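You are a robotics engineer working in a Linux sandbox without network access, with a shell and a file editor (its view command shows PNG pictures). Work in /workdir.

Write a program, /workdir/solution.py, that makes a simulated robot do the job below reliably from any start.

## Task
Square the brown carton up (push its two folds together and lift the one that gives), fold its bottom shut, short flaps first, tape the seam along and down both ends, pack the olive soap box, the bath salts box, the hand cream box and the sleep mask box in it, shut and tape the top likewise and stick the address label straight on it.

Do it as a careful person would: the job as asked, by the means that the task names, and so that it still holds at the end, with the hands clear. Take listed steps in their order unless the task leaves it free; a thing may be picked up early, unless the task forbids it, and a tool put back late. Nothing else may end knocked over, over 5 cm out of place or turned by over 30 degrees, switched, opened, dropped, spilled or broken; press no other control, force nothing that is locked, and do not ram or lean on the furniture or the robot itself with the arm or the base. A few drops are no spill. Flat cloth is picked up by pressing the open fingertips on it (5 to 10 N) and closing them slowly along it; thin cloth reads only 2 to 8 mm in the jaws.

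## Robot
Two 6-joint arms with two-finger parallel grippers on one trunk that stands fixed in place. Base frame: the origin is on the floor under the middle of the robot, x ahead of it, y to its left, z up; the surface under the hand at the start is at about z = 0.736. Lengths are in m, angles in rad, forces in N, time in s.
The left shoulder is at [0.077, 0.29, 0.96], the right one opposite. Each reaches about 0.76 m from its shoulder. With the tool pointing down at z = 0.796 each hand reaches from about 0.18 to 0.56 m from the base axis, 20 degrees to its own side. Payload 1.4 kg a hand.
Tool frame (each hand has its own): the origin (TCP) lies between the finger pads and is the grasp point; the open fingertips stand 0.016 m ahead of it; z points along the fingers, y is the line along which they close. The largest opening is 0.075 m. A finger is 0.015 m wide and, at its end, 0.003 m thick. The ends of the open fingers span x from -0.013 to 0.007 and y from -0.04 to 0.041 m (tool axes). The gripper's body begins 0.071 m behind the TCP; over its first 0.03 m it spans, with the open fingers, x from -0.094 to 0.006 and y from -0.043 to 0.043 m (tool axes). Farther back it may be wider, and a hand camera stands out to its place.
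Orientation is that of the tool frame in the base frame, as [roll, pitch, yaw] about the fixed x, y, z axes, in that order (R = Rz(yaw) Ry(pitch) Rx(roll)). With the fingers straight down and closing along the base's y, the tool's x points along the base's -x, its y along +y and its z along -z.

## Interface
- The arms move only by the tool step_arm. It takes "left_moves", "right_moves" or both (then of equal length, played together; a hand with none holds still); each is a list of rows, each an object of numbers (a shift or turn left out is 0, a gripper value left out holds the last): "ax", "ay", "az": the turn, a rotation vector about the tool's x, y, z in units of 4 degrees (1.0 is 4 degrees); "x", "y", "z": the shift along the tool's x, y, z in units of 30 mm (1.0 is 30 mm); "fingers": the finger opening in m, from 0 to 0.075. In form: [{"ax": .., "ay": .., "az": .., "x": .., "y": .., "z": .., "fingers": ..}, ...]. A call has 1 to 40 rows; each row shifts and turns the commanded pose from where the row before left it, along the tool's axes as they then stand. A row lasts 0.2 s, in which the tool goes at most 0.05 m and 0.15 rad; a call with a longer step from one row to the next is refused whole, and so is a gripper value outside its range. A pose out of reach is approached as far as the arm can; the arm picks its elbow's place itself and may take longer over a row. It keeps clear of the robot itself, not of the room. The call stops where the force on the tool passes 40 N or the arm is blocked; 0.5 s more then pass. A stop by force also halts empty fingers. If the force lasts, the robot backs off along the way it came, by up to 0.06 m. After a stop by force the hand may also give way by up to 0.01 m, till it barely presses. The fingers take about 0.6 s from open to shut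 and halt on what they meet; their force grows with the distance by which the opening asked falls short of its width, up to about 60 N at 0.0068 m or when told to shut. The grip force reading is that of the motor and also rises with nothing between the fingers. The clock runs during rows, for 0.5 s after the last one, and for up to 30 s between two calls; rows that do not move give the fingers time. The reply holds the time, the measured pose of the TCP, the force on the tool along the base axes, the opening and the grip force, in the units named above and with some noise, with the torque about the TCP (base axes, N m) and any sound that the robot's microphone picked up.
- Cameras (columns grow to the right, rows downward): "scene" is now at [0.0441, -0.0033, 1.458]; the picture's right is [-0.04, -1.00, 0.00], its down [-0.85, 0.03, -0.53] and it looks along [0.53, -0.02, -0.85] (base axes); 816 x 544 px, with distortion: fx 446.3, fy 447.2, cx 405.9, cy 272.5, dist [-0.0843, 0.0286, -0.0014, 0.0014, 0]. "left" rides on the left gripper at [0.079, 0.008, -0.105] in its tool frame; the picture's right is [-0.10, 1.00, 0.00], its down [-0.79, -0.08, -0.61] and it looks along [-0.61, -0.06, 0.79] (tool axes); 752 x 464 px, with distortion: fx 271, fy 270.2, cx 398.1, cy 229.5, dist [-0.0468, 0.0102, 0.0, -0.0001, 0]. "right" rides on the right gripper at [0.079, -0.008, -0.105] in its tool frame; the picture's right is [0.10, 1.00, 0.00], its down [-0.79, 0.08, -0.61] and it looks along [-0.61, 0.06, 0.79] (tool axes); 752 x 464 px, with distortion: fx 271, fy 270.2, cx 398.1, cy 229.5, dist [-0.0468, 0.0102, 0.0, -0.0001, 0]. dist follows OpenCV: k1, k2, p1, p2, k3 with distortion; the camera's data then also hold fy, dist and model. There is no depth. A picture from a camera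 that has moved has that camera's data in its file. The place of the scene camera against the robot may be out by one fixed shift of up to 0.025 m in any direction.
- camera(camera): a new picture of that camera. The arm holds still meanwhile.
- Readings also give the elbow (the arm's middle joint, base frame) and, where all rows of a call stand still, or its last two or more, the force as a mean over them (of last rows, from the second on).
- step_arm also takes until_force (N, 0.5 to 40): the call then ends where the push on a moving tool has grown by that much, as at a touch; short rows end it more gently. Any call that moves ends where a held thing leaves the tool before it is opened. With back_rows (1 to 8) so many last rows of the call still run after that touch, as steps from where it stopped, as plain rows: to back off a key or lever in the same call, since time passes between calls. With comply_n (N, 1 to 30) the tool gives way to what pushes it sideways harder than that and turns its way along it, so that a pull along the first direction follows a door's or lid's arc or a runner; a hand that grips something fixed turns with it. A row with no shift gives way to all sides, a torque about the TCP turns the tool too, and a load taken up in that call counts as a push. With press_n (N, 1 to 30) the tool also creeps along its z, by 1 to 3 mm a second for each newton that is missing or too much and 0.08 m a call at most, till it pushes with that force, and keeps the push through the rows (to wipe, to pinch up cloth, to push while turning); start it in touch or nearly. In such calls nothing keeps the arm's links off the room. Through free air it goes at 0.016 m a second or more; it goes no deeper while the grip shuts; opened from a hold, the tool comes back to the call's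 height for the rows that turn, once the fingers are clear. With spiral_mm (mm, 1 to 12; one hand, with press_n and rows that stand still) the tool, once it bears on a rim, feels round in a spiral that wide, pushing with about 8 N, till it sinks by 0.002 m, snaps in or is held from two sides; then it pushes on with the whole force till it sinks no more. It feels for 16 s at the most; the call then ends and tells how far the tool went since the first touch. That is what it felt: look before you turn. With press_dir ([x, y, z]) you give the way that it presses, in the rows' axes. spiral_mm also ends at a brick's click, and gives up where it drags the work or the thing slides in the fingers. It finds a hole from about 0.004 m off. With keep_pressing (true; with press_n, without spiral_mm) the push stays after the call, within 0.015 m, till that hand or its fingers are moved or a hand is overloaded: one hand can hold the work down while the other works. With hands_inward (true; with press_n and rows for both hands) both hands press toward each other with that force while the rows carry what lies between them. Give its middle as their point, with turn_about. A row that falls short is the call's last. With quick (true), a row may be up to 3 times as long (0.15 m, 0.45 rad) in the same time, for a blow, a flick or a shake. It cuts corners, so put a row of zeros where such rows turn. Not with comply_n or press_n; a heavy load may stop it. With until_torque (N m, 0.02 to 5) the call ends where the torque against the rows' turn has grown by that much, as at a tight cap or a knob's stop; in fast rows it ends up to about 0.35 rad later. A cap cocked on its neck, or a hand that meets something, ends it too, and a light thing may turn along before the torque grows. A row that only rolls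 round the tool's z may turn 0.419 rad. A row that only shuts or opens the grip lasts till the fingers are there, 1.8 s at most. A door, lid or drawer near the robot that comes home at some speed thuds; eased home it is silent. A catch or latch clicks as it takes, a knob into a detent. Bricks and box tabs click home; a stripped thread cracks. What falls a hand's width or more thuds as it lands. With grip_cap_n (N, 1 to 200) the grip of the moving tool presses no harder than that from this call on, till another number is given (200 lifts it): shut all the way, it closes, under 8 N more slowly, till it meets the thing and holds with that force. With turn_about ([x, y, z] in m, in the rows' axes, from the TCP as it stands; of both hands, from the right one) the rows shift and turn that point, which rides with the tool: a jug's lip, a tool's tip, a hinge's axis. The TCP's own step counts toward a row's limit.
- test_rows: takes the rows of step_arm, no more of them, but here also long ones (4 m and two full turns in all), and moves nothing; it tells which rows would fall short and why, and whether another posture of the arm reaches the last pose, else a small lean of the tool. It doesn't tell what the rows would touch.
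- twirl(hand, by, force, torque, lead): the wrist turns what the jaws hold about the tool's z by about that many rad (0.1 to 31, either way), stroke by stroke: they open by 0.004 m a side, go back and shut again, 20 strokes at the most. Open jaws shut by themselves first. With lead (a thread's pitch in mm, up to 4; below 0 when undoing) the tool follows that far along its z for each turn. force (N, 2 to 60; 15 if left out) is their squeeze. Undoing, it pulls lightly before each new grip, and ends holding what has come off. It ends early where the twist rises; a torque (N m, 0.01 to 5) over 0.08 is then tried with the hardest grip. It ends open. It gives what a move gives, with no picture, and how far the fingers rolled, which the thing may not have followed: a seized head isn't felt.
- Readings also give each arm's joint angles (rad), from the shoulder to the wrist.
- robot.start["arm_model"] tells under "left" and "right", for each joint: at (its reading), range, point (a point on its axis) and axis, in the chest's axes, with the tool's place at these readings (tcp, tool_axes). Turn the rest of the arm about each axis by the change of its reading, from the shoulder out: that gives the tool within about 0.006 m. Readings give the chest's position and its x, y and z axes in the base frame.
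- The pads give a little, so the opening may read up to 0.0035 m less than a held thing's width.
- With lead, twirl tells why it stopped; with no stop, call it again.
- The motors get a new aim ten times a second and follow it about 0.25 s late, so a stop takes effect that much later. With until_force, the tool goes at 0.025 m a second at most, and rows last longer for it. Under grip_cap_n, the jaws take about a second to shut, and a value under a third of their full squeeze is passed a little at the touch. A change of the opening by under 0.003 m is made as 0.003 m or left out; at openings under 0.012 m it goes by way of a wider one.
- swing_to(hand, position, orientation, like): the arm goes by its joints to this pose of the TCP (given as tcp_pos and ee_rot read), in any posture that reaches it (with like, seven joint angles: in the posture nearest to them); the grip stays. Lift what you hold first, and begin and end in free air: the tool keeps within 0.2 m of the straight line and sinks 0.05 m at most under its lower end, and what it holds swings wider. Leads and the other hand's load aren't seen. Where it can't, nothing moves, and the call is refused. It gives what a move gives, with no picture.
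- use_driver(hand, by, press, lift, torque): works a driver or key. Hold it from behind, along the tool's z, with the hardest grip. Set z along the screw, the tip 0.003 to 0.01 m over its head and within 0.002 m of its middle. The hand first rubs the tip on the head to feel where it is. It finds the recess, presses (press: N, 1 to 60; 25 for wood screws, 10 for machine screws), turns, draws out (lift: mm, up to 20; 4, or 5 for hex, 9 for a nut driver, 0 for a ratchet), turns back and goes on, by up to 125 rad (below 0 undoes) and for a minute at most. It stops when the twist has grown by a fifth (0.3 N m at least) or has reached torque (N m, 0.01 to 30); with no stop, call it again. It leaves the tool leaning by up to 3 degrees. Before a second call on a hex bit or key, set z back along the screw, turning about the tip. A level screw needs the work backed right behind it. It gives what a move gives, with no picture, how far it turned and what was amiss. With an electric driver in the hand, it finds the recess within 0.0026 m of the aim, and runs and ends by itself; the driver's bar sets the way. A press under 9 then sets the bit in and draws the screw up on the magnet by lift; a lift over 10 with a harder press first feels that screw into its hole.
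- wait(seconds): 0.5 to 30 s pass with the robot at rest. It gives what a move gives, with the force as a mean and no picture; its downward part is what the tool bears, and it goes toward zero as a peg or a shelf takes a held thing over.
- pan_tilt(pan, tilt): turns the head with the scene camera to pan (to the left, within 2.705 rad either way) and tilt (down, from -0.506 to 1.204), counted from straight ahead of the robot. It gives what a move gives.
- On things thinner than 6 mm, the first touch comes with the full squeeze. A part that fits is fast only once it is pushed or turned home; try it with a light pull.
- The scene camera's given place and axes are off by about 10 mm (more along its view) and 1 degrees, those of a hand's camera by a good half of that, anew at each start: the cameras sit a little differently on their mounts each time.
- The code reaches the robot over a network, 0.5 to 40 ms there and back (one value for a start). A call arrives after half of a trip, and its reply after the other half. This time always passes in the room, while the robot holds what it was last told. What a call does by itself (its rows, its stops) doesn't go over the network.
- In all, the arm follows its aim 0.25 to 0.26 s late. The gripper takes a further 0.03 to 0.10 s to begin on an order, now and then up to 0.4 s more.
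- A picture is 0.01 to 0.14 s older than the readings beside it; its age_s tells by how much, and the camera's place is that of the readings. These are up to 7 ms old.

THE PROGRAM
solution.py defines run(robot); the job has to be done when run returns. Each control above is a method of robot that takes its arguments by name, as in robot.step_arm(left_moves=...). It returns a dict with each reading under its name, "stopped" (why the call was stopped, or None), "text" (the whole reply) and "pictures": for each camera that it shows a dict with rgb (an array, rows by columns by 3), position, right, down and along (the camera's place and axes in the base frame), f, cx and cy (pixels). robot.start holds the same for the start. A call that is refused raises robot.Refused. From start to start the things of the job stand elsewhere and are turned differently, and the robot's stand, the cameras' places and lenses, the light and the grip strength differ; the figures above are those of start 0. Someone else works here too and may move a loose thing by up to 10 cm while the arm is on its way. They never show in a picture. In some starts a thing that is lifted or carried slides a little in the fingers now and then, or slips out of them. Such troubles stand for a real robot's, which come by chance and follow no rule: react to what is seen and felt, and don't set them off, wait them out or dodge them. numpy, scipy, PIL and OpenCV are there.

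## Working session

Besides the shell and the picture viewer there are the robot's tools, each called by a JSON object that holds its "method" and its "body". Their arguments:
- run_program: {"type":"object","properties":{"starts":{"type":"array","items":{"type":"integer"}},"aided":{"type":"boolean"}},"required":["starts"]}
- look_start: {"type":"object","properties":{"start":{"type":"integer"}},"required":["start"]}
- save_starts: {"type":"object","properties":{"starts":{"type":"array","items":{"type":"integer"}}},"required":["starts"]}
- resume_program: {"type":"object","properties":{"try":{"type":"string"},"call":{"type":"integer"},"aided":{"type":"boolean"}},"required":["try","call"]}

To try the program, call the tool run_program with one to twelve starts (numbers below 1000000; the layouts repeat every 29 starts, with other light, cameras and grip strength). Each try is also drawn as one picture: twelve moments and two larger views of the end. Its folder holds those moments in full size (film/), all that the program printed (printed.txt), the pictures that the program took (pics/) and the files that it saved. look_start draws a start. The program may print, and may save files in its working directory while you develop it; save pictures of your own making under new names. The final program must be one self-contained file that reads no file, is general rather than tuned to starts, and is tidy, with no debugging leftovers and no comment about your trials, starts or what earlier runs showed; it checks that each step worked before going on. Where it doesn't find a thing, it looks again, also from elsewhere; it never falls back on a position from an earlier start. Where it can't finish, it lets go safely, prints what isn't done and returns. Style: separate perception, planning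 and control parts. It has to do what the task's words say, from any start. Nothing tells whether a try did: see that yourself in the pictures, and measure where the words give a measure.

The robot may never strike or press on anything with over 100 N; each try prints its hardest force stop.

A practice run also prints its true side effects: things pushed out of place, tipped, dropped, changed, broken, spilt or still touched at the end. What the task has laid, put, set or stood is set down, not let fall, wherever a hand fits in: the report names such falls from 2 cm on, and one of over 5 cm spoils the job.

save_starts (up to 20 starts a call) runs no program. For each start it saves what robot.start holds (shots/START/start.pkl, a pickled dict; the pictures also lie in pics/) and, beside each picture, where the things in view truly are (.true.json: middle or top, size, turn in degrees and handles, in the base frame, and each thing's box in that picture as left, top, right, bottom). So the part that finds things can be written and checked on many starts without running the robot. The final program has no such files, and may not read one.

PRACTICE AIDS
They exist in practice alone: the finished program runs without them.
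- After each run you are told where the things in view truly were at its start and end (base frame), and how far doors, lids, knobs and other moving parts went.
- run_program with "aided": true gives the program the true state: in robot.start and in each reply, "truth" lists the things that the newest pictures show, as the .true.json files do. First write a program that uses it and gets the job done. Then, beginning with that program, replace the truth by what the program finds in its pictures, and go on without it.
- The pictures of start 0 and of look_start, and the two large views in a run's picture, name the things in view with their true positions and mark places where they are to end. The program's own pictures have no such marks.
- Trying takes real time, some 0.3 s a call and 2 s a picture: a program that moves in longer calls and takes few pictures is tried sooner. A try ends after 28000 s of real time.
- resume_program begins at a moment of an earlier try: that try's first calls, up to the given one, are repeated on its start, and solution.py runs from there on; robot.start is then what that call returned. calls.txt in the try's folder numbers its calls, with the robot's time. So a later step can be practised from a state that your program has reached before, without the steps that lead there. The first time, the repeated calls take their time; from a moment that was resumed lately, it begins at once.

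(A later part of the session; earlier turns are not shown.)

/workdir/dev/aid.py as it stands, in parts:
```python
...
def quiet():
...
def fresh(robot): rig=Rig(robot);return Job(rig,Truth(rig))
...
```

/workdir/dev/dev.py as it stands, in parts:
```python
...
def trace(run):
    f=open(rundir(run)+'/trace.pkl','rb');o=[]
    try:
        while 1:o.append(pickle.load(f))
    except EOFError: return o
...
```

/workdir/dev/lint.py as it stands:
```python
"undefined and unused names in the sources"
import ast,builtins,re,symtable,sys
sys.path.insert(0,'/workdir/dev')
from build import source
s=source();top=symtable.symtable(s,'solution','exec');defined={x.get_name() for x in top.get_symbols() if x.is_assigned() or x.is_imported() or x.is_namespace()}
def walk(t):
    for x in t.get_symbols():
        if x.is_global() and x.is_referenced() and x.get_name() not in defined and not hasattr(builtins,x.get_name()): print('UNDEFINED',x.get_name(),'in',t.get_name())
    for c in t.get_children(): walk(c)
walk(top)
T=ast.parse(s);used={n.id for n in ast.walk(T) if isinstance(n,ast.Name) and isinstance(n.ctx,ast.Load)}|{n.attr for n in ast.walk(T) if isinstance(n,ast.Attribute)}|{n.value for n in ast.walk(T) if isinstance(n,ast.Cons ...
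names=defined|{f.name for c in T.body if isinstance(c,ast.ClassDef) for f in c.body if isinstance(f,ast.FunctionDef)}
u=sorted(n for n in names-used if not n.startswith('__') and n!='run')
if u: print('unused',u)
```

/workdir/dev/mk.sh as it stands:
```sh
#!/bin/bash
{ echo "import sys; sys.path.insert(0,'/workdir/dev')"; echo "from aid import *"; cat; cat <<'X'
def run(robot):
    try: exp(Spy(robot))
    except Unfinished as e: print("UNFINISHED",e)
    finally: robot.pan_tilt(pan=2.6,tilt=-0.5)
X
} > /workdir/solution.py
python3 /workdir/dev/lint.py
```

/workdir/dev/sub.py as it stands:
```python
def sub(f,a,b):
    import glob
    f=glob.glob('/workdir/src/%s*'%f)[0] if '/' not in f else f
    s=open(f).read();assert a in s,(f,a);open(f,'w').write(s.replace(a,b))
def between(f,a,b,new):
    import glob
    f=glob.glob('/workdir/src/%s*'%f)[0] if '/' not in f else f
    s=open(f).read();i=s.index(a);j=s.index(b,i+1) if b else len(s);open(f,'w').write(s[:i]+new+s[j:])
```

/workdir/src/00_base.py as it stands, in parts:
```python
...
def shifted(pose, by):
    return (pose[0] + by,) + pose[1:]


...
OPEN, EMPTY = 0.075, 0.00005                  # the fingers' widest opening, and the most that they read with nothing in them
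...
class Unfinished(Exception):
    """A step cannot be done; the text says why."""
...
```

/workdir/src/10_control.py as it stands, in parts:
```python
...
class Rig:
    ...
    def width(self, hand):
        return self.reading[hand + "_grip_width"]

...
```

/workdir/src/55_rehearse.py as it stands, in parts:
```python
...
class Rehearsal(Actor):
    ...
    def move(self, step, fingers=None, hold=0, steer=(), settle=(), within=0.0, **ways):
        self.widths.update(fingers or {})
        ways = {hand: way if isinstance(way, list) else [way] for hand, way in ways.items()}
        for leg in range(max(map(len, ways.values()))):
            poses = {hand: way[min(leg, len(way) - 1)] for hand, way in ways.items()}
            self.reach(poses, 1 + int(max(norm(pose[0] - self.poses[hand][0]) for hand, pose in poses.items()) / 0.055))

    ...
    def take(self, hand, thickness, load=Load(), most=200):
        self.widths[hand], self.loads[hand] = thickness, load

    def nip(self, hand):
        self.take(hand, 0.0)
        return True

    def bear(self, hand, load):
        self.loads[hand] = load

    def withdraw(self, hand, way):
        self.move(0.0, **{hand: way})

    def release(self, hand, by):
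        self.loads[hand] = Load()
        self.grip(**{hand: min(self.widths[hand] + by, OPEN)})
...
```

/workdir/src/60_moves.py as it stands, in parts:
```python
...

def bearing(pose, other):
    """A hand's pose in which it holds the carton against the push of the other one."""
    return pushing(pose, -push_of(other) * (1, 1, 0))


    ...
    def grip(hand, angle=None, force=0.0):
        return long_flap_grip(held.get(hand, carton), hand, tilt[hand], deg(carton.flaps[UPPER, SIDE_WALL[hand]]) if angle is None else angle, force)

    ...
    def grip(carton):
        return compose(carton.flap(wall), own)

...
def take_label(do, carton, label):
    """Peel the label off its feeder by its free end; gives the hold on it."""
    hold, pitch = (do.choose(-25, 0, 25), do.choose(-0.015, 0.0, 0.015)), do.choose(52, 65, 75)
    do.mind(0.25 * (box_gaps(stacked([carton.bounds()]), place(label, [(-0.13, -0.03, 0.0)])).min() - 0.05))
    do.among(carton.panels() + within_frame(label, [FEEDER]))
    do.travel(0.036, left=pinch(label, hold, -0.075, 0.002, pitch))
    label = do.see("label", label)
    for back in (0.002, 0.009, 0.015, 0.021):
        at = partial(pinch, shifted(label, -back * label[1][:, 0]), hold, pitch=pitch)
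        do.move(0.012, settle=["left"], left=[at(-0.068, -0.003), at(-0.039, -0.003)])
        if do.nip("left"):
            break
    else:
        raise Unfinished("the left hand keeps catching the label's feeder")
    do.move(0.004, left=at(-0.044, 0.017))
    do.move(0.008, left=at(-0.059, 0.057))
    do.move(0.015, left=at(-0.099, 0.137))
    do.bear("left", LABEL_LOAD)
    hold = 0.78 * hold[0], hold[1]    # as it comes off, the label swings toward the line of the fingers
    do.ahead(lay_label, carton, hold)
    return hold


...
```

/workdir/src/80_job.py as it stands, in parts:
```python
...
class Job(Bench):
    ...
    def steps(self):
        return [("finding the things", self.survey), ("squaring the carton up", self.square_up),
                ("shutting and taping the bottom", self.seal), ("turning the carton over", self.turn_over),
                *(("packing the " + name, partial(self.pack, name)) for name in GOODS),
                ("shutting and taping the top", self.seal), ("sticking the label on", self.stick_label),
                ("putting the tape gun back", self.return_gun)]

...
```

```bash
cd /workdir && tail -125 runs/127_start309/calls.txt | cut -c1-60 | tr '\n' ';' | cut -c1-3000; echo; cat tmp/p.py; grep -n "def width" -A6 src/10_control.py; grep -n "def label" -A42 src/80_job.py | head -70
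```

```text
646 1183.5 s step_arm;647 1185.2 s step_arm;648 1186.6 s step_arm;649 1187.7 s step_arm;650 1190.5 s step_arm;651 1190.5 s camera;652 1190.6 s camera;653 1190.6 s camera;654 1191.2 s camera;655 1191.2 s camera;656 1191.3 s camera;657 1195.6 s step_arm;658 1196.3 s step_arm;659 1197.1 s step_arm;660 1197.1 s camera;661 1197.2 s camera;662 1198.6 s step_arm;663 1199.4 s step_arm;664 1202.5 s step_arm;665 1204.5 s step_arm;666 1205.6 s step_arm;667 1207.1 s step_arm;668 1209.9 s step_arm;669 1211.4 s step_arm;670 1213.4 s step_arm;671 1216.1 s step_arm;672 1216.9 s step_arm;673 1216.9 s camera;674 1217.0 s camera;675 1217.0 s camera;676 1217.5 s camera;677 1217.5 s camera;678 1217.6 s camera;679 1219.5 s camera;680 1219.6 s camera;681 1219.6 s camera;682 1224.0 s step_arm;683 1224.7 s step_arm;684 1225.5 s step_arm;685 1225.5 s camera;686 1225.5 s camera;687 1227.0 s step_arm;688 1227.7 s step_arm;689 1228.5 s step_arm;690 1232.0 s step_arm;691 1233.9 s step_arm;692 1235.1 s step_arm;693 1236.6 s step_arm;694 1239.4 s step_arm;695 1240.9 s step_arm;696 1242.9 s step_arm;697 1245.6 s step_arm;698 1246.4 s step_arm;699 1246.4 s camera;700 1246.5 s camera;701 1246.5 s camera;702 1247.0 s camera;703 1247.1 s camera;704 1247.1 s camera;705 1249.1 s camera;706 1249.2 s camera;707 1249.2 s camera;708 1253.3 s step_arm;709 1254.1 s step_arm;710 1254.8 s step_arm;711 1254.8 s camera;712 1254.9 s camera;713 1256.4 s step_arm;714 1257.1 s step_arm;715 1257.9 s step_arm;716 1264.6 s step_arm;717 1266.5 s step_arm;718 1268.3 s step_arm;719 1270.0 s step_arm;720 1271.8 s step_arm;721 1276.2 s step_arm;722 1276.9 s step_arm;723 1277.7 s step_arm;724 1277.7 s camera;725 1285.7 s step_arm;726 1286.4 s step_arm;727 1290.5 s step_arm;728 1291.3 s step_arm;729 1292.0 s step_arm;730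 1292.0 s camera;731 1292.1 s camera;732 1295.0 s step_arm;733 1299.3 s step_arm;734 1300.9 s step_arm;735 1303.6 s step_arm;736 1304.7 s step_arm;737 1307.9 s step_arm;738 1315.9 s step_arm;739 1315.9 s camera;740 1316.0 s camera;741 1316.0 s camera;742 1316.5 s camera;743 1316.5 s camera;744 1316.6 s camera;745 1324.9 s step_arm;746 1325.7 s step_arm;747 1326.4 s step_arm;748 1326.4 s camera;749 1326.5 s camera;750 1326.5 s camera;751 1335.2 s step_arm;752 1337.2 s step_arm;753 1345.0 s step_arm;754 1351.7 s step_arm;755 1352.4 s step_arm;756 1353.3 s step_arm;757 1353.3 s camera;758 1353.4 s camera;759 1356.4 s step_arm;760 1357.2 s step_arm;761 1357.9 s step_arm;762 1359.7 s step_arm;763 1363.0 s step_arm;764 1364.2 s step_arm;765 1365.5 s step_arm;766 1366.7 s step_arm;767 1372.7 s step_arm;768 1372.7 s camera;769 1372.8 s camera;770 1372.8 s camera;

"p.py RUN_startS a b camera cols zoom [crop]: montage of the pictures of an unaided try"
import sys,glob,os,cv2
sys.path.insert(0,'/workdir/tmp');from mont import mont
d,a,b,cam,cols,z=sys.argv[1:7];x0,y0,x1,y1=map(int,(sys.argv[7] if len(sys.argv)>7 else '0,0,999,999').split(','))
F=[(int(os.path.basename(f).split('_')[0]),f) for c in cam.split(',') for f in glob.glob('/workdir/runs/%s/pics/*_%s.png'%(d,c))]
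F=sorted(x for x in F if int(a)<=x[0]<=int(b))
mont([cv2.resize(cv2.imread(f)[y0:y1,x0:x1],None,fx=float(z),fy=float(z),interpolation=cv2.INTER_AREA if float(z)<1 else cv2.INTER_CUBIC) for n,f in F],'/workdir/tmp/m0.png',int(cols),1,[n for n,f in F])
84:    def width(self, hand):
85-        return self.reading[hand + "_grip_width"]
86-
87-    def where(self, hand):
88-        """The place of the hand's working point."""
89-        return place(self.pose(hand), self.load[hand].point)
90-
```

```bash
cd /workdir && grep -n "label" src/80_job.py | head -30; awk '/def stick/,/^$/' src/80_job.py; cat > tmp/l4.py <<'E'
import sys,glob,os;sys.path.insert(0,'/workdir/dev')
from aid import *
for d in sorted(glob.glob('/workdir/runs/1[012]*')):
  if not os.path.exists(d+'/trace.pkl'): continue
  run=os.path.basename(d);T=trace(run)
  w=[t['w']['left']*1000 for t in T if t['where'].startswith(('take_label','show_label')) and t['w']['left']<0.003]
  if len(w)>6 and (min(w[1:])<0.15): print(run,np.round(w,1).tolist())
E
python3 tmp/l4.py | head -30
```

```text
20:        self.table = self.carton = self.gun = self.label = self.label_hold = None
29:        named["label"] = within_frame(self.label, [FEEDER]) + [(self.label, LABEL_HALF)]
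75:        self.label = found(find_label(pictures, self.table), "label")
78:                         + [(flat, FLAT_HALF), (self.label, LABEL_HALF + 0.03 * UP)])
124:        if not self.label_hold or fit_label(self.senses.pictures(), self.label):
125:            self.label, self.label_hold = self.find("label", partial(find_label, table=self.table), [self.label[0]]), None
342:    def stick_label(self):
343:        if not self.label_hold:
344:            self.label_hold = self.work_on_carton(partial(take_label, label=self.label), "label")
346:            hold = self.work_on_carton(partial(show_label, hold=self.label_hold), most_shifts=0)
347:            self.work_on_carton(partial(lay_label, hold=hold), most_shifts=0)
350:        label = self.find("label on the carton", partial(fit_label, guess=goal, spread=(0.015, 0.015, 0.0005, 0.1)), [goal[0]])
351:        self.work_on_carton(partial(smooth_label, label=label), most_shifts=0)
353:        if apart(label, goal)[1] > rad(8):
354:            print("The label is not straight.")
364:                ("shutting and taping the top", self.seal), ("sticking the label on", self.stick_label),
    def stick_label(self):
        if not self.label_hold:
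            self.label_hold = self.work_on_carton(partial(take_label, label=self.label), "label")
        if self.rig.load["left"].source:
            hold = self.work_on_carton(partial(show_label, hold=self.label_hold), most_shifts=0)
            self.work_on_carton(partial(lay_label, hold=hold), most_shifts=0)
        self.find_carton(self.carton)
        goal = compose(self.carton.pose, LABEL_SPOT)
        label = self.find("label on the carton", partial(fit_label, guess=goal, spread=(0.015, 0.015, 0.0005, 0.1)), [goal[0]])
        self.work_on_carton(partial(smooth_label, label=label), most_shifts=0)
        self.rest()
        if apart(label, goal)[1] > rad(8):
            print("The label is not straight.")

124_start1032 [0.0, 0.0, 0.3, 0.3, 0.3, 0.3, 0.3, 0.3, 0.3]
```

```bash
cd /workdir && cat > tmp/e.py <<'E'
import sys;sys.path.insert(0,'/workdir/dev')
from sub import *
sub('55','''        self.take(hand, 0.0)
        return True
''','''        self.take(hand, 0.0)
        return 0.0
''')
between('70','    def nip(self','    def bear','''    def nip(self, hand):
        """Shut a hand on the end of a sheet. If it misses, or catches the sheet's support too, it opens again and gives how much farther in to try."""
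        opening = self.rig.width(hand)
        self.rig.grip(30, **{hand: 0.0})
        farther = 0.004 if self.rig.width(hand) < EMPTY else -0.007 if self.rig.width(hand) > 0.004 else 0.0
        if farther:
            self.rig.grip(**{hand: opening})
        else:
            self.take(hand, 0.0, most=30)
        return farther

''')
between('60','''    for back in (0.002''','''    do.move(0.004, left=at(-0.044''','''    for _ in range(4):
        at = partial(pinch, label, hold, pitch=pitch)
        do.move(0.012, settle=["left"], left=[at(-0.072, -0.003), at(-0.04, -0.003)])
        farther = do.nip("left")
        if not farther:
            break
        label = shifted(label, farther * label[1][:, 0])
    else:
        raise Unfinished("the left hand gets no grip on the label")
''')
E
python3 tmp/e.py && bash dev/mk.sh <<'E'
def exp(robot):
    quiet();steps(fresh(robot),attempts=7)
E
df -h /workdir | tail -1
```

```text
/dev/vda        252G   48G   34G  60% /
```

{"method": "run_program", "body": {"starts": [309,307,308,1035,1036,1037,1038,1039,1040,1041,1042,1043], "aided": true}}

```text
start 309: the program ran to its end; ended at 1427 s after 784 calls; force stops 0; side effects: none; picture: runs/128_start309/film.png
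truly, at the start (base frame, m): brown carton middle [0.496, -0.153, 0.743], turned -82.0 degrees; olive soap box middle [0.31, -0.01, 0.755], turned -136.0 degrees; brown carton inside top [0.452, -0.159, 0.825], turned -82.0 degrees; bath salts box middle [0.325, 0.211, 0.76], turned -165.0 degrees; hand cream box middle [0.438, 0.073, 0.755], turned 118.0 degrees; sleep mask box middle [0.469, 0.191, 0.754], turned 78.0 degrees; address label middle [0.565, 0.083, 0.817], turned -95.0 degrees; brown carton left bottom flap middle [0.406, -0.135, 0.75], turned to 0.0 degrees (shut 90.0, open 0.0); brown carton front bottom flap middle [0.406, -0.166, 0.743], turned to 0.0 degrees (shut 90.0, open 0.0); brown carton left wall middle [0.492, -0.123, 0.75], turned to 2.0 degrees (shut 90.0, open 0.0); brown carton back bottom flap middle [0.429, -0.324, 0.753], turned to 0.0 degrees (shut 90.0, open 0.0); twine spool middle [0.414, 0.305, 0.782], turned -90.0 degrees; brown carton back wall middle [0.519, -0.311, 0.753], turned to 178.0 degrees (shut 90.0, open 0.0); brown carton left top flap middle [0.579, -0.11, 0.75], turned to 0.0 degrees (shut 90.0, open 0.0); brown carton front top flap middle [0.587, -0.139, 0.743], turned to 0.0 degrees (shut 90.0, open 0.0); brown carton back top flap middle [0.61, -0.298, 0.753], turned to 0.0 degrees (shut 90.0, open 0.0)
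truly, at the end (base frame, m): brown carton middle [0.487, -0.114, 0.794], turned -57.0 degrees; address label middle [0.392, -0.176, 0.846], turned -146.0 degrees; red tape gun middle [0.465, -0.539, 0.77], turned -1.0 degrees; brown carton right top flap middle [0.457, -0.22, 0.841], turned to 90.0 degrees (shut 90.0, open 0.0); brown carton right wall middle [0.48, -0.254, 0.794], turned to 89.1 degrees (shut 90.0, open 0.0); brown carton back top flap middle [0.385, -0.183, 0.844], turned to 90.2 degrees (shut 90.0, open 0.0); note pad middle [0.407, -0.765, 0.747], turned -98.0 degrees; brown carton back wall middle [0.351, -0.205, 0.794], turned to 90.9 degrees (shut 90.0, open 0.0); brown carton front top flap middle [0.453, -0.136, 0.844], turned to 90.2 degrees (shut 90.0, open 0.0)
truly, parts that move: brown carton left bottom flap turns from 90 (shut) to 0 (open) degrees: 0 at the start, -38.7 to 131.3 on the way, 89.7 at the end; brown carton front bottom flap turns from 90 (shut) to 0 (open) degrees: 0 at the start, -3 to 90.3 on the way, 90 at the end; brown carton left wall turns from 90 (shut) to 0 (open) degrees: 2 at the start, 2 to 133.8 on the way, 89.1 at the end; brown carton back bottom flap turns from 90 (shut) to 0 (open) degrees: 0 at the start, -1.4 to 90.3 on the way, 90 at the end; brown carton back wall turns from 90 (shut) to 0 (open) degrees: 178 at the start, 46.2 to 178 on the way, 90.9 at the end; brown carton left top flap turns from 90 (shut) to 0 (open) degrees: 0 at the start, -0.5 to 133.2 on the way, 90 at the end; brown carton front top flap turns from 90 (shut) to 0 (open) degrees: 0 at the start, -1.3 to 90.3 on the way, 90.2 at the end; brown carton back top flap turns from 90 (shut) to 0 (open) degrees: 0 at the start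, -2.2 to 90.3 on the way, 90.2 at the end
Trouble with packing the bath salts box: an arm was stopped: stopped in row 4 (left hand): the held thing left the tool; the comma
Trouble with shutting and taping the top: the tape does not hold all the way.

start 307: the program ran to its end; ended at 1651 s after 902 calls; force stops 0; side effects: none; picture: runs/128_start307/film.png
truly, at the start (base frame, m): brown carton middle [0.454, -0.267, 0.741], turned -73.0 degrees; olive soap box middle [0.283, -0.107, 0.754], turned -57.0 degrees; brown carton inside top [0.411, -0.28, 0.822], turned -73.0 degrees; bath salts box middle [0.316, 0.075, 0.759], turned 162.0 degrees; hand cream box middle [0.431, -0.017, 0.754], turned -13.0 degrees; sleep mask box middle [0.479, 0.111, 0.752], turned -64.0 degrees; address label middle [0.566, -0.054, 0.814], turned -105.0 degrees; twine spool middle [0.44, 0.216, 0.784], turned -97.0 degrees; brown carton left bottom flap middle [0.361, -0.263, 0.747], turned to 0.0 degrees (shut 90.0, open 0.0); brown carton front bottom flap middle [0.366, -0.293, 0.741], turned to 0.0 degrees (shut 90.0, open 0.0); brown carton left wall middle [0.445, -0.238, 0.747], turned to 2.0 degrees (shut 90.0, open 0.0); brown carton back bottom flap middle [0.412, -0.446, 0.75], turned to 0.0 degrees (shut 90.0, open 0.0); brown carton left top flap middle [0.529, -0.213, 0.747], turned to 0.0 degrees (shut 90.0, open 0.0); brown carton back wall middle [0.5, -0.42, 0.75], turned to 178.0 degrees (shut 90.0, open 0.0); brown carton front top flap middle [0.541, -0.241, 0.741], turned to 0.0 degrees (shut 90.0, open 0.0); brown carton back top flap middle [0.587, -0.394, 0.75], turned to 0.0 degrees (shut 90.0, open 0.0)
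truly, at the end (base frame, m): brown carton middle [0.489, -0.121, 0.791], turned -60.0 degrees; address label middle [0.393, -0.179, 0.844], turned -150.0 degrees; red tape gun middle [0.441, -0.616, 0.768], turned 3.0 degrees; brown carton right top flap middle [0.455, -0.225, 0.838], turned to 90.0 degrees (shut 90.0, open 0.0); brown carton right wall middle [0.476, -0.26, 0.791], turned to 89.1 degrees (shut 90.0, open 0.0); brown carton back top flap middle [0.384, -0.185, 0.842], turned to 90.2 degrees (shut 90.0, open 0.0); brown carton back wall middle [0.349, -0.206, 0.791], turned to 90.9 degrees (shut 90.0, open 0.0); brown carton front top flap middle [0.454, -0.142, 0.842], turned to 90.2 degrees (shut 90.0, open 0.0); twine spool middle [0.44, 0.216, 0.784], turned -97.0 degrees
truly, parts that move: brown carton left bottom flap turns from 90 (shut) to 0 (open) degrees: 0 at the start, -37.7 to 128.7 on the way, 89.7 at the end; brown carton front bottom flap turns from 90 (shut) to 0 (open) degrees: 0 at the start, -3.8 to 90.3 on the way, 90 at the end; brown carton left wall turns from 90 (shut) to 0 (open) degrees: 2 at the start, 2 to 133.6 on the way, 89.1 at the end; brown carton back bottom flap turns from 90 (shut) to 0 (open) degrees: 0 at the start, -1.4 to 90.3 on the way, 90 at the end; brown carton left top flap turns from 90 (shut) to 0 (open) degrees: 0 at the start, -2.8 to 127.9 on the way, 90 at the end; brown carton back wall turns from 90 (shut) to 0 (open) degrees: 178 at the start, 46.4 to 178 on the way, 90.9 at the end; brown carton front top flap turns from 90 (shut) to 0 (open) degrees: 0 at the start, -0.5 to 90.3 on the way, 90.2 at the end; brown carton back top flap turns from 90 (shut) to 0 (open) degrees: 0 at the start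, -3.2 to 90.3 on the way, 90.2 at the end
Trouble with squaring the carton up: the arms have no room for it.
Trouble with squaring the carton up: the left hand has slipped or is caught.
Trouble with squaring the carton up: the left hand has slipped or is caught.

start 308: the program ran to its end; ended at 1403 s after 754 calls; force stops 0; side effects: none; picture: runs/128_start308/film.png
truly, at the start (base frame, m): olive soap box middle [0.419, 0.041, 0.763], turned -90.0 degrees; brown carton inside top [0.478, -0.157, 0.831], turned -93.0 degrees; bath salts box middle [0.406, 0.131, 0.769], turned 37.0 degrees; hand cream box middle [0.534, 0.005, 0.763], turned 176.0 degrees; sleep mask box middle [0.633, 0.166, 0.761], turned 4.0 degrees; address label middle [0.649, 0.043, 0.822], turned -93.0 degrees; brown carton left bottom flap middle [0.437, -0.125, 0.756], turned to 0.0 degrees (shut 90.0, open 0.0); brown carton front bottom flap middle [0.431, -0.155, 0.749], turned to 0.0 degrees (shut 90.0, open 0.0); brown carton back bottom flap middle [0.422, -0.314, 0.758], turned to 0.0 degrees (shut 90.0, open 0.0); twine spool middle [0.529, 0.301, 0.793], turned -93.0 degrees; brown carton left wall middle [0.524, -0.13, 0.756], turned to 2.0 degrees (shut 90.0, open 0.0); brown carton back wall middle [0.514, -0.319, 0.758], turned to 178.0 degrees (shut 90.0, open 0.0); brown carton left top flap middle [0.612, -0.135, 0.756], turned to 0.0 degrees (shut 90.0, open 0.0); brown carton front top flap middle [0.614, -0.165, 0.749], turned to 0.0 degrees (shut 90.0, open 0.0); label feeder middle [0.675, 0.042, 0.785], turned -93.0 degrees; brown carton back top flap middle [0.605, -0.325, 0.758], turned to 0.0 degrees (shut 90.0, open 0.0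)
truly, at the end (base frame, m): brown carton middle [0.512, -0.133, 0.8], turned -58.0 degrees; address label middle [0.414, -0.197, 0.852], turned -147.0 degrees; red tape gun middle [0.523, -0.544, 0.776], turned 2.0 degrees; brown carton right top flap middle [0.48, -0.238, 0.846], turned to 89.9 degrees (shut 90.0, open 0.0); brown carton back top flap middle [0.408, -0.2, 0.85], turned to 90.2 degrees (shut 90.0, open 0.0); brown carton right wall middle [0.501, -0.273, 0.8], turned to 89.2 degrees (shut 90.0, open 0.0); brown carton back wall middle [0.374, -0.221, 0.8], turned to 90.8 degrees (shut 90.0, open 0.0); note pad middle [0.458, -0.767, 0.753], turned -101.0 degrees; brown carton front top flap middle [0.477, -0.155, 0.85], turned to 90.2 degrees (shut 90.0, open 0.0); brown carton left top flap middle [0.406, -0.117, 0.846], turned to 89.9 degrees (shut 90.0, open 0.0)
truly, parts that move: brown carton left bottom flap turns from 90 (shut) to 0 (open) degrees: 0 at the start, -39.9 to 131.4 on the way, 89.7 at the end; brown carton front bottom flap turns from 90 (shut) to 0 (open) degrees: 0 at the start, -3.1 to 90.3 on the way, 90 at the end; brown carton back bottom flap turns from 90 (shut) to 0 (open) degrees: 0 at the start, -1.5 to 90.3 on the way, 90 at the end; brown carton left wall turns from 90 (shut) to 0 (open) degrees: 2 at the start, 2 to 131.2 on the way, 89.2 at the end; brown carton back wall turns from 90 (shut) to 0 (open) degrees: 178 at the start, 48.8 to 178 on the way, 90.8 at the end; brown carton left top flap turns from 90 (shut) to 0 (open) degrees: 0 at the start, -3.4 to 127.1 on the way, 89.9 at the end; brown carton front top flap turns from 90 (shut) to 0 (open) degrees: 0 at the start, -3.5 to 90.3 on the way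, 90.2 at the end; brown carton back top flap turns from 90 (shut) to 0 (open) degrees: 0 at the start, -3.5 to 90.3 on the way, 90.2 at the end
Trouble with squaring the carton up: the hand cream box is not where it was.

start 1035: the program ran to its end; ended at 1403 s after 747 calls; force stops 0; side effects: none; picture: runs/128_start1035/film.png
truly, at the start (base frame, m): brown carton middle [0.466, -0.139, 0.736], turned -92.0 degrees; olive soap box middle [0.479, 0.021, 0.749], turned 20.0 degrees; brown carton inside top [0.421, -0.137, 0.818], turned -92.0 degrees; bath salts box middle [0.316, 0.156, 0.754], turned -100.0 degrees; hand cream box middle [0.355, 0.241, 0.749], turned -4.0 degrees; sleep mask box middle [0.496, 0.174, 0.747], turned -123.0 degrees; address label middle [0.588, 0.067, 0.809], turned -92.0 degrees; brown carton front bottom flap middle [0.374, -0.136, 0.736], turned to 0.0 degrees (shut 90.0, open 0.0); brown carton left bottom flap middle [0.379, -0.106, 0.743], turned to 0.0 degrees (shut 90.0, open 0.0); brown carton back bottom flap middle [0.369, -0.295, 0.745], turned to 0.0 degrees (shut 90.0, open 0.0); brown carton left wall middle [0.467, -0.109, 0.743], turned to 2.0 degrees (shut 90.0, open 0.0); brown carton back wall middle [0.46, -0.299, 0.745], turned to 178.0 degrees (shut 90.0, open 0.0); twine spool middle [0.461, 0.322, 0.781], turned -92.0 degrees; brown carton left top flap middle [0.554, -0.112, 0.743], turned to 0.0 degrees (shut 90.0, open 0.0); brown carton front top flap middle [0.557, -0.142, 0.736], turned to 0.0 degrees (shut 90.0, open 0.0); brown carton back top flap middle [0.551, -0.302, 0.745], turned to 0.0 degrees (shut 90.0, open 0.0)
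truly, at the end (base frame, m): brown carton middle [0.489, -0.135, 0.787], turned -58.0 degrees; address label middle [0.397, -0.197, 0.839], turned -146.0 degrees; red tape gun middle [0.477, -0.524, 0.763], turned 3.0 degrees; brown carton right top flap middle [0.457, -0.239, 0.833], turned to 90.0 degrees (shut 90.0, open 0.0); brown carton back top flap middle [0.385, -0.2, 0.837], turned to 90.2 degrees (shut 90.0, open 0.0); brown carton right wall middle [0.478, -0.273, 0.787], turned to 89.8 degrees (shut 90.0, open 0.0); brown carton back wall middle [0.35, -0.221, 0.787], turned to 90.2 degrees (shut 90.0, open 0.0); note pad middle [0.415, -0.747, 0.74], turned -100.0 degrees; brown carton front top flap middle [0.454, -0.156, 0.837], turned to 90.2 degrees (shut 90.0, open 0.0)
truly, parts that move: brown carton front bottom flap turns from 90 (shut) to 0 (open) degrees: 0 at the start, -2.7 to 90.3 on the way, 90 at the end; brown carton left bottom flap turns from 90 (shut) to 0 (open) degrees: 0 at the start, -39.5 to 130.2 on the way, 89.7 at the end; brown carton back bottom flap turns from 90 (shut) to 0 (open) degrees: 0 at the start, -1.4 to 90.3 on the way, 90 at the end; brown carton left wall turns from 90 (shut) to 0 (open) degrees: 2 at the start, 2 to 135 on the way, 89.8 at the end; brown carton back wall turns from 90 (shut) to 0 (open) degrees: 178 at the start, 45 to 178 on the way, 90.2 at the end; brown carton left top flap turns from 90 (shut) to 0 (open) degrees: 0 at the start, -0.8 to 128.7 on the way, 90 at the end; brown carton front top flap turns from 90 (shut) to 0 (open) degrees: 0 at the start, -3.8 to 90.3 on the way, 90.2 at the end; brown carton back top flap turns from 90 (shut) to 0 (open) degrees: 0 at the start, -3.4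 to 90.3 on the way, 90.2 at the end

start 1036: the program ran to its end; ended at 1289 s after 694 calls; force stops 0; side effects: none; picture: runs/128_start1036/film.png
truly, at the start (base frame, m): olive soap box middle [0.58, 0.342, 0.748], turned 14.0 degrees; brown carton inside top [0.494, -0.031, 0.816], turned -110.0 degrees; bath salts box middle [0.526, 0.207, 0.753], turned -145.0 degrees; hand cream box middle [0.39, 0.181, 0.748], turned -176.0 degrees; sleep mask box middle [0.374, 0.308, 0.745], turned -165.0 degrees; address label middle [0.639, 0.233, 0.807], turned -103.0 degrees; brown carton back bottom flap middle [0.395, -0.165, 0.744], turned to 0.0 degrees (shut 90.0, open 0.0); brown carton front bottom flap middle [0.45, -0.015, 0.734], turned to 0.0 degrees (shut 90.0, open 0.0); brown carton left bottom flap middle [0.464, 0.012, 0.741], turned to 0.0 degrees (shut 90.0, open 0.0); brown carton right bottom flap middle [0.388, -0.195, 0.737], turned to -0.0 degrees (shut 90.0, open 0.0); twine spool middle [0.443, 0.446, 0.774], turned -85.0 degrees; brown carton back wall middle [0.481, -0.197, 0.744], turned to 178.0 degrees (shut 90.0, open 0.0); brown carton left wall middle [0.546, -0.018, 0.741], turned to 2.0 degrees (shut 90.0, open 0.0); brown carton back top flap middle [0.567, -0.228, 0.744], turned to 0.0 degrees (shut 90.0, open 0.0); brown carton left top flap middle [0.628, -0.048, 0.741], turned to 0.0 degrees (shut 90.0, open 0.0); brown carton front top flap middle [0.621, -0.078, 0.734], turned to 0.0 degrees (shut 90.0, open 0.0)
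truly, at the end (base frame, m): brown carton middle [0.5, -0.124, 0.785], turned -59.0 degrees; address label middle [0.4, -0.186, 0.837], turned -148.0 degrees; note pad middle [0.52, -0.621, 0.738], turned -93.0 degrees; brown carton right top flap middle [0.467, -0.228, 0.831], turned to 90.0 degrees (shut 90.0, open 0.0); brown carton back top flap middle [0.396, -0.189, 0.835], turned to 90.2 degrees (shut 90.0, open 0.0); brown carton right wall middle [0.488, -0.263, 0.785], turned to 89.1 degrees (shut 90.0, open 0.0); brown carton back wall middle [0.361, -0.21, 0.785], turned to 90.9 degrees (shut 90.0, open 0.0); red tape gun middle [0.606, -0.394, 0.761], turned 26.0 degrees; brown carton front top flap middle [0.465, -0.145, 0.835], turned to 90.2 degrees (shut 90.0, open 0.0)
truly, parts that move: brown carton back bottom flap turns from 90 (shut) to 0 (open) degrees: 0 at the start, -1.4 to 90.3 on the way, 90 at the end; brown carton front bottom flap turns from 90 (shut) to 0 (open) degrees: 0 at the start, -2.8 to 90.3 on the way, 89.9 at the end; brown carton left bottom flap turns from 90 (shut) to 0 (open) degrees: 0 at the start, -38 to 129.6 on the way, 89.7 at the end; brown carton right bottom flap turns from 90 (shut) to 0 (open) degrees: -0 at the start, -5.7 to 132.2 on the way, 89.7 at the end; brown carton back wall turns from 90 (shut) to 0 (open) degrees: 178 at the start, 45.4 to 178 on the way, 90.9 at the end; brown carton left wall turns from 90 (shut) to 0 (open) degrees: 2 at the start, 2 to 134.6 on the way, 89.1 at the end; brown carton back top flap turns from 90 (shut) to 0 (open) degrees: 0 at the start, -2.2 to 90.3 on the way, 90.2 at the end; brown carton left top flap turns from 90 (shut) to 0 (open) degrees: 0 at the start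, -1.4 to 126.1 on the way, 90 at the end

start 1037: the program ran to its end; ended at 1326 s after 723 calls; force stops 0; side effects: none; picture: runs/128_start1037/film.png
truly, at the start (base frame, m): brown carton middle [0.45, -0.094, 0.739], turned -75.0 degrees; olive soap box middle [0.315, 0.115, 0.753], turned 32.0 degrees; brown carton inside top [0.407, -0.105, 0.821], turned -75.0 degrees; bath salts box middle [0.292, 0.351, 0.759], turned -117.0 degrees; hand cream box middle [0.513, 0.104, 0.753], turned -115.0 degrees; sleep mask box middle [0.419, 0.294, 0.751], turned -97.0 degrees; address label middle [0.609, 0.174, 0.812], turned -98.0 degrees; brown carton left bottom flap middle [0.357, -0.087, 0.746], turned to 0.0 degrees (shut 90.0, open 0.0); brown carton front bottom flap middle [0.361, -0.117, 0.739], turned to 0.0 degrees (shut 90.0, open 0.0); brown carton left wall middle [0.442, -0.065, 0.746], turned to 2.0 degrees (shut 90.0, open 0.0); brown carton back bottom flap middle [0.402, -0.272, 0.749], turned to 0.0 degrees (shut 90.0, open 0.0); twine spool middle [0.409, 0.414, 0.779], turned -87.0 degrees; brown carton left top flap middle [0.527, -0.043, 0.746], turned to 0.0 degrees (shut 90.0, open 0.0); brown carton front top flap middle [0.538, -0.071, 0.739], turned to 0.0 degrees (shut 90.0, open 0.0); brown carton back wall middle [0.491, -0.249, 0.749], turned to 178.0 degrees (shut 90.0, open 0.0); label feeder middle [0.634, 0.17, 0.775], turned -98.0 degrees
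truly, at the end (base frame, m): brown carton middle [0.499, -0.116, 0.79], turned -57.0 degrees; address label middle [0.41, -0.183, 0.842], turned -146.0 degrees; note pad middle [0.449, -0.655, 0.743], turned -95.0 degrees; brown carton right top flap middle [0.469, -0.221, 0.836], turned to 89.9 degrees (shut 90.0, open 0.0); red tape gun middle [0.553, -0.4, 0.766], turned 2.0 degrees; brown carton back top flap middle [0.397, -0.184, 0.84], turned to 90.2 degrees (shut 90.0, open 0.0); brown carton right wall middle [0.491, -0.255, 0.79], turned to 89.2 degrees (shut 90.0, open 0.0); brown carton back wall middle [0.363, -0.206, 0.79], turned to 90.8 degrees (shut 90.0, open 0.0); brown carton front top flap middle [0.465, -0.138, 0.84], turned to 90.2 degrees (shut 90.0, open 0.0); toilet roll middle [0.679, -0.654, 0.787], turned -57.0 degrees
truly, parts that move: brown carton left bottom flap turns from 90 (shut) to 0 (open) degrees: 0 at the start, -42.4 to 126.5 on the way, 89.7 at the end; brown carton front bottom flap turns from 90 (shut) to 0 (open) degrees: 0 at the start, -3.8 to 90.3 on the way, 90 at the end; brown carton left wall turns from 90 (shut) to 0 (open) degrees: 2 at the start, 2 to 135 on the way, 89.2 at the end; brown carton back bottom flap turns from 90 (shut) to 0 (open) degrees: 0 at the start, -1.5 to 90.3 on the way, 90 at the end; brown carton left top flap turns from 90 (shut) to 0 (open) degrees: 0 at the start, -1.5 to 123.3 on the way, 89.9 at the end; brown carton front top flap turns from 90 (shut) to 0 (open) degrees: 0 at the start, -1.1 to 90.3 on the way, 90.2 at the end; brown carton back wall turns from 90 (shut) to 0 (open) degrees: 178 at the start, 45 to 178 on the way, 90.8 at the end; brown carton back top flap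 turns from 90 (shut) to 0 (open) degrees: 0 at the start, -3 to 90.3 on the way, 90.2 at the end

start 1038: the program ran to its end; ended at 1399 s after 716 calls; force stops 0; side effects: none; picture: runs/128_start1038/film.png
truly, at the start (base frame, m): brown carton middle [0.419, -0.157, 0.746], turned -96.0 degrees; olive soap box middle [0.578, 0.234, 0.76], turned -174.0 degrees; brown carton inside top [0.374, -0.152, 0.828], turned -96.0 degrees; bath salts box middle [0.369, 0.178, 0.765], turned -139.0 degrees; hand cream box middle [0.48, 0.078, 0.76], turned -77.0 degrees; sleep mask box middle [0.472, 0.208, 0.758], turned -81.0 degrees; address label middle [0.614, 0.079, 0.819], turned -89.0 degrees; brown carton left bottom flap middle [0.335, -0.117, 0.753], turned to 0.0 degrees (shut 90.0, open 0.0); brown carton front bottom flap middle [0.328, -0.147, 0.746], turned to 0.0 degrees (shut 90.0, open 0.0); brown carton left wall middle [0.422, -0.127, 0.753], turned to 2.0 degrees (shut 90.0, open 0.0); brown carton back bottom flap middle [0.31, -0.306, 0.756], turned to 0.0 degrees (shut 90.0, open 0.0); brown carton back wall middle [0.401, -0.316, 0.756], turned to 178.0 degrees (shut 90.0, open 0.0); brown carton left top flap middle [0.509, -0.137, 0.753], turned to 0.0 degrees (shut 90.0, open 0.0); brown carton front top flap middle [0.509, -0.167, 0.746], turned to 0.0 degrees (shut 90.0, open 0.0); brown carton back top flap middle [0.492, -0.326, 0.756], turned to 0.0 degrees (shut 90.0, open 0.0); twine spool middle [0.484, 0.337, 0.788], turned -92.0 degrees
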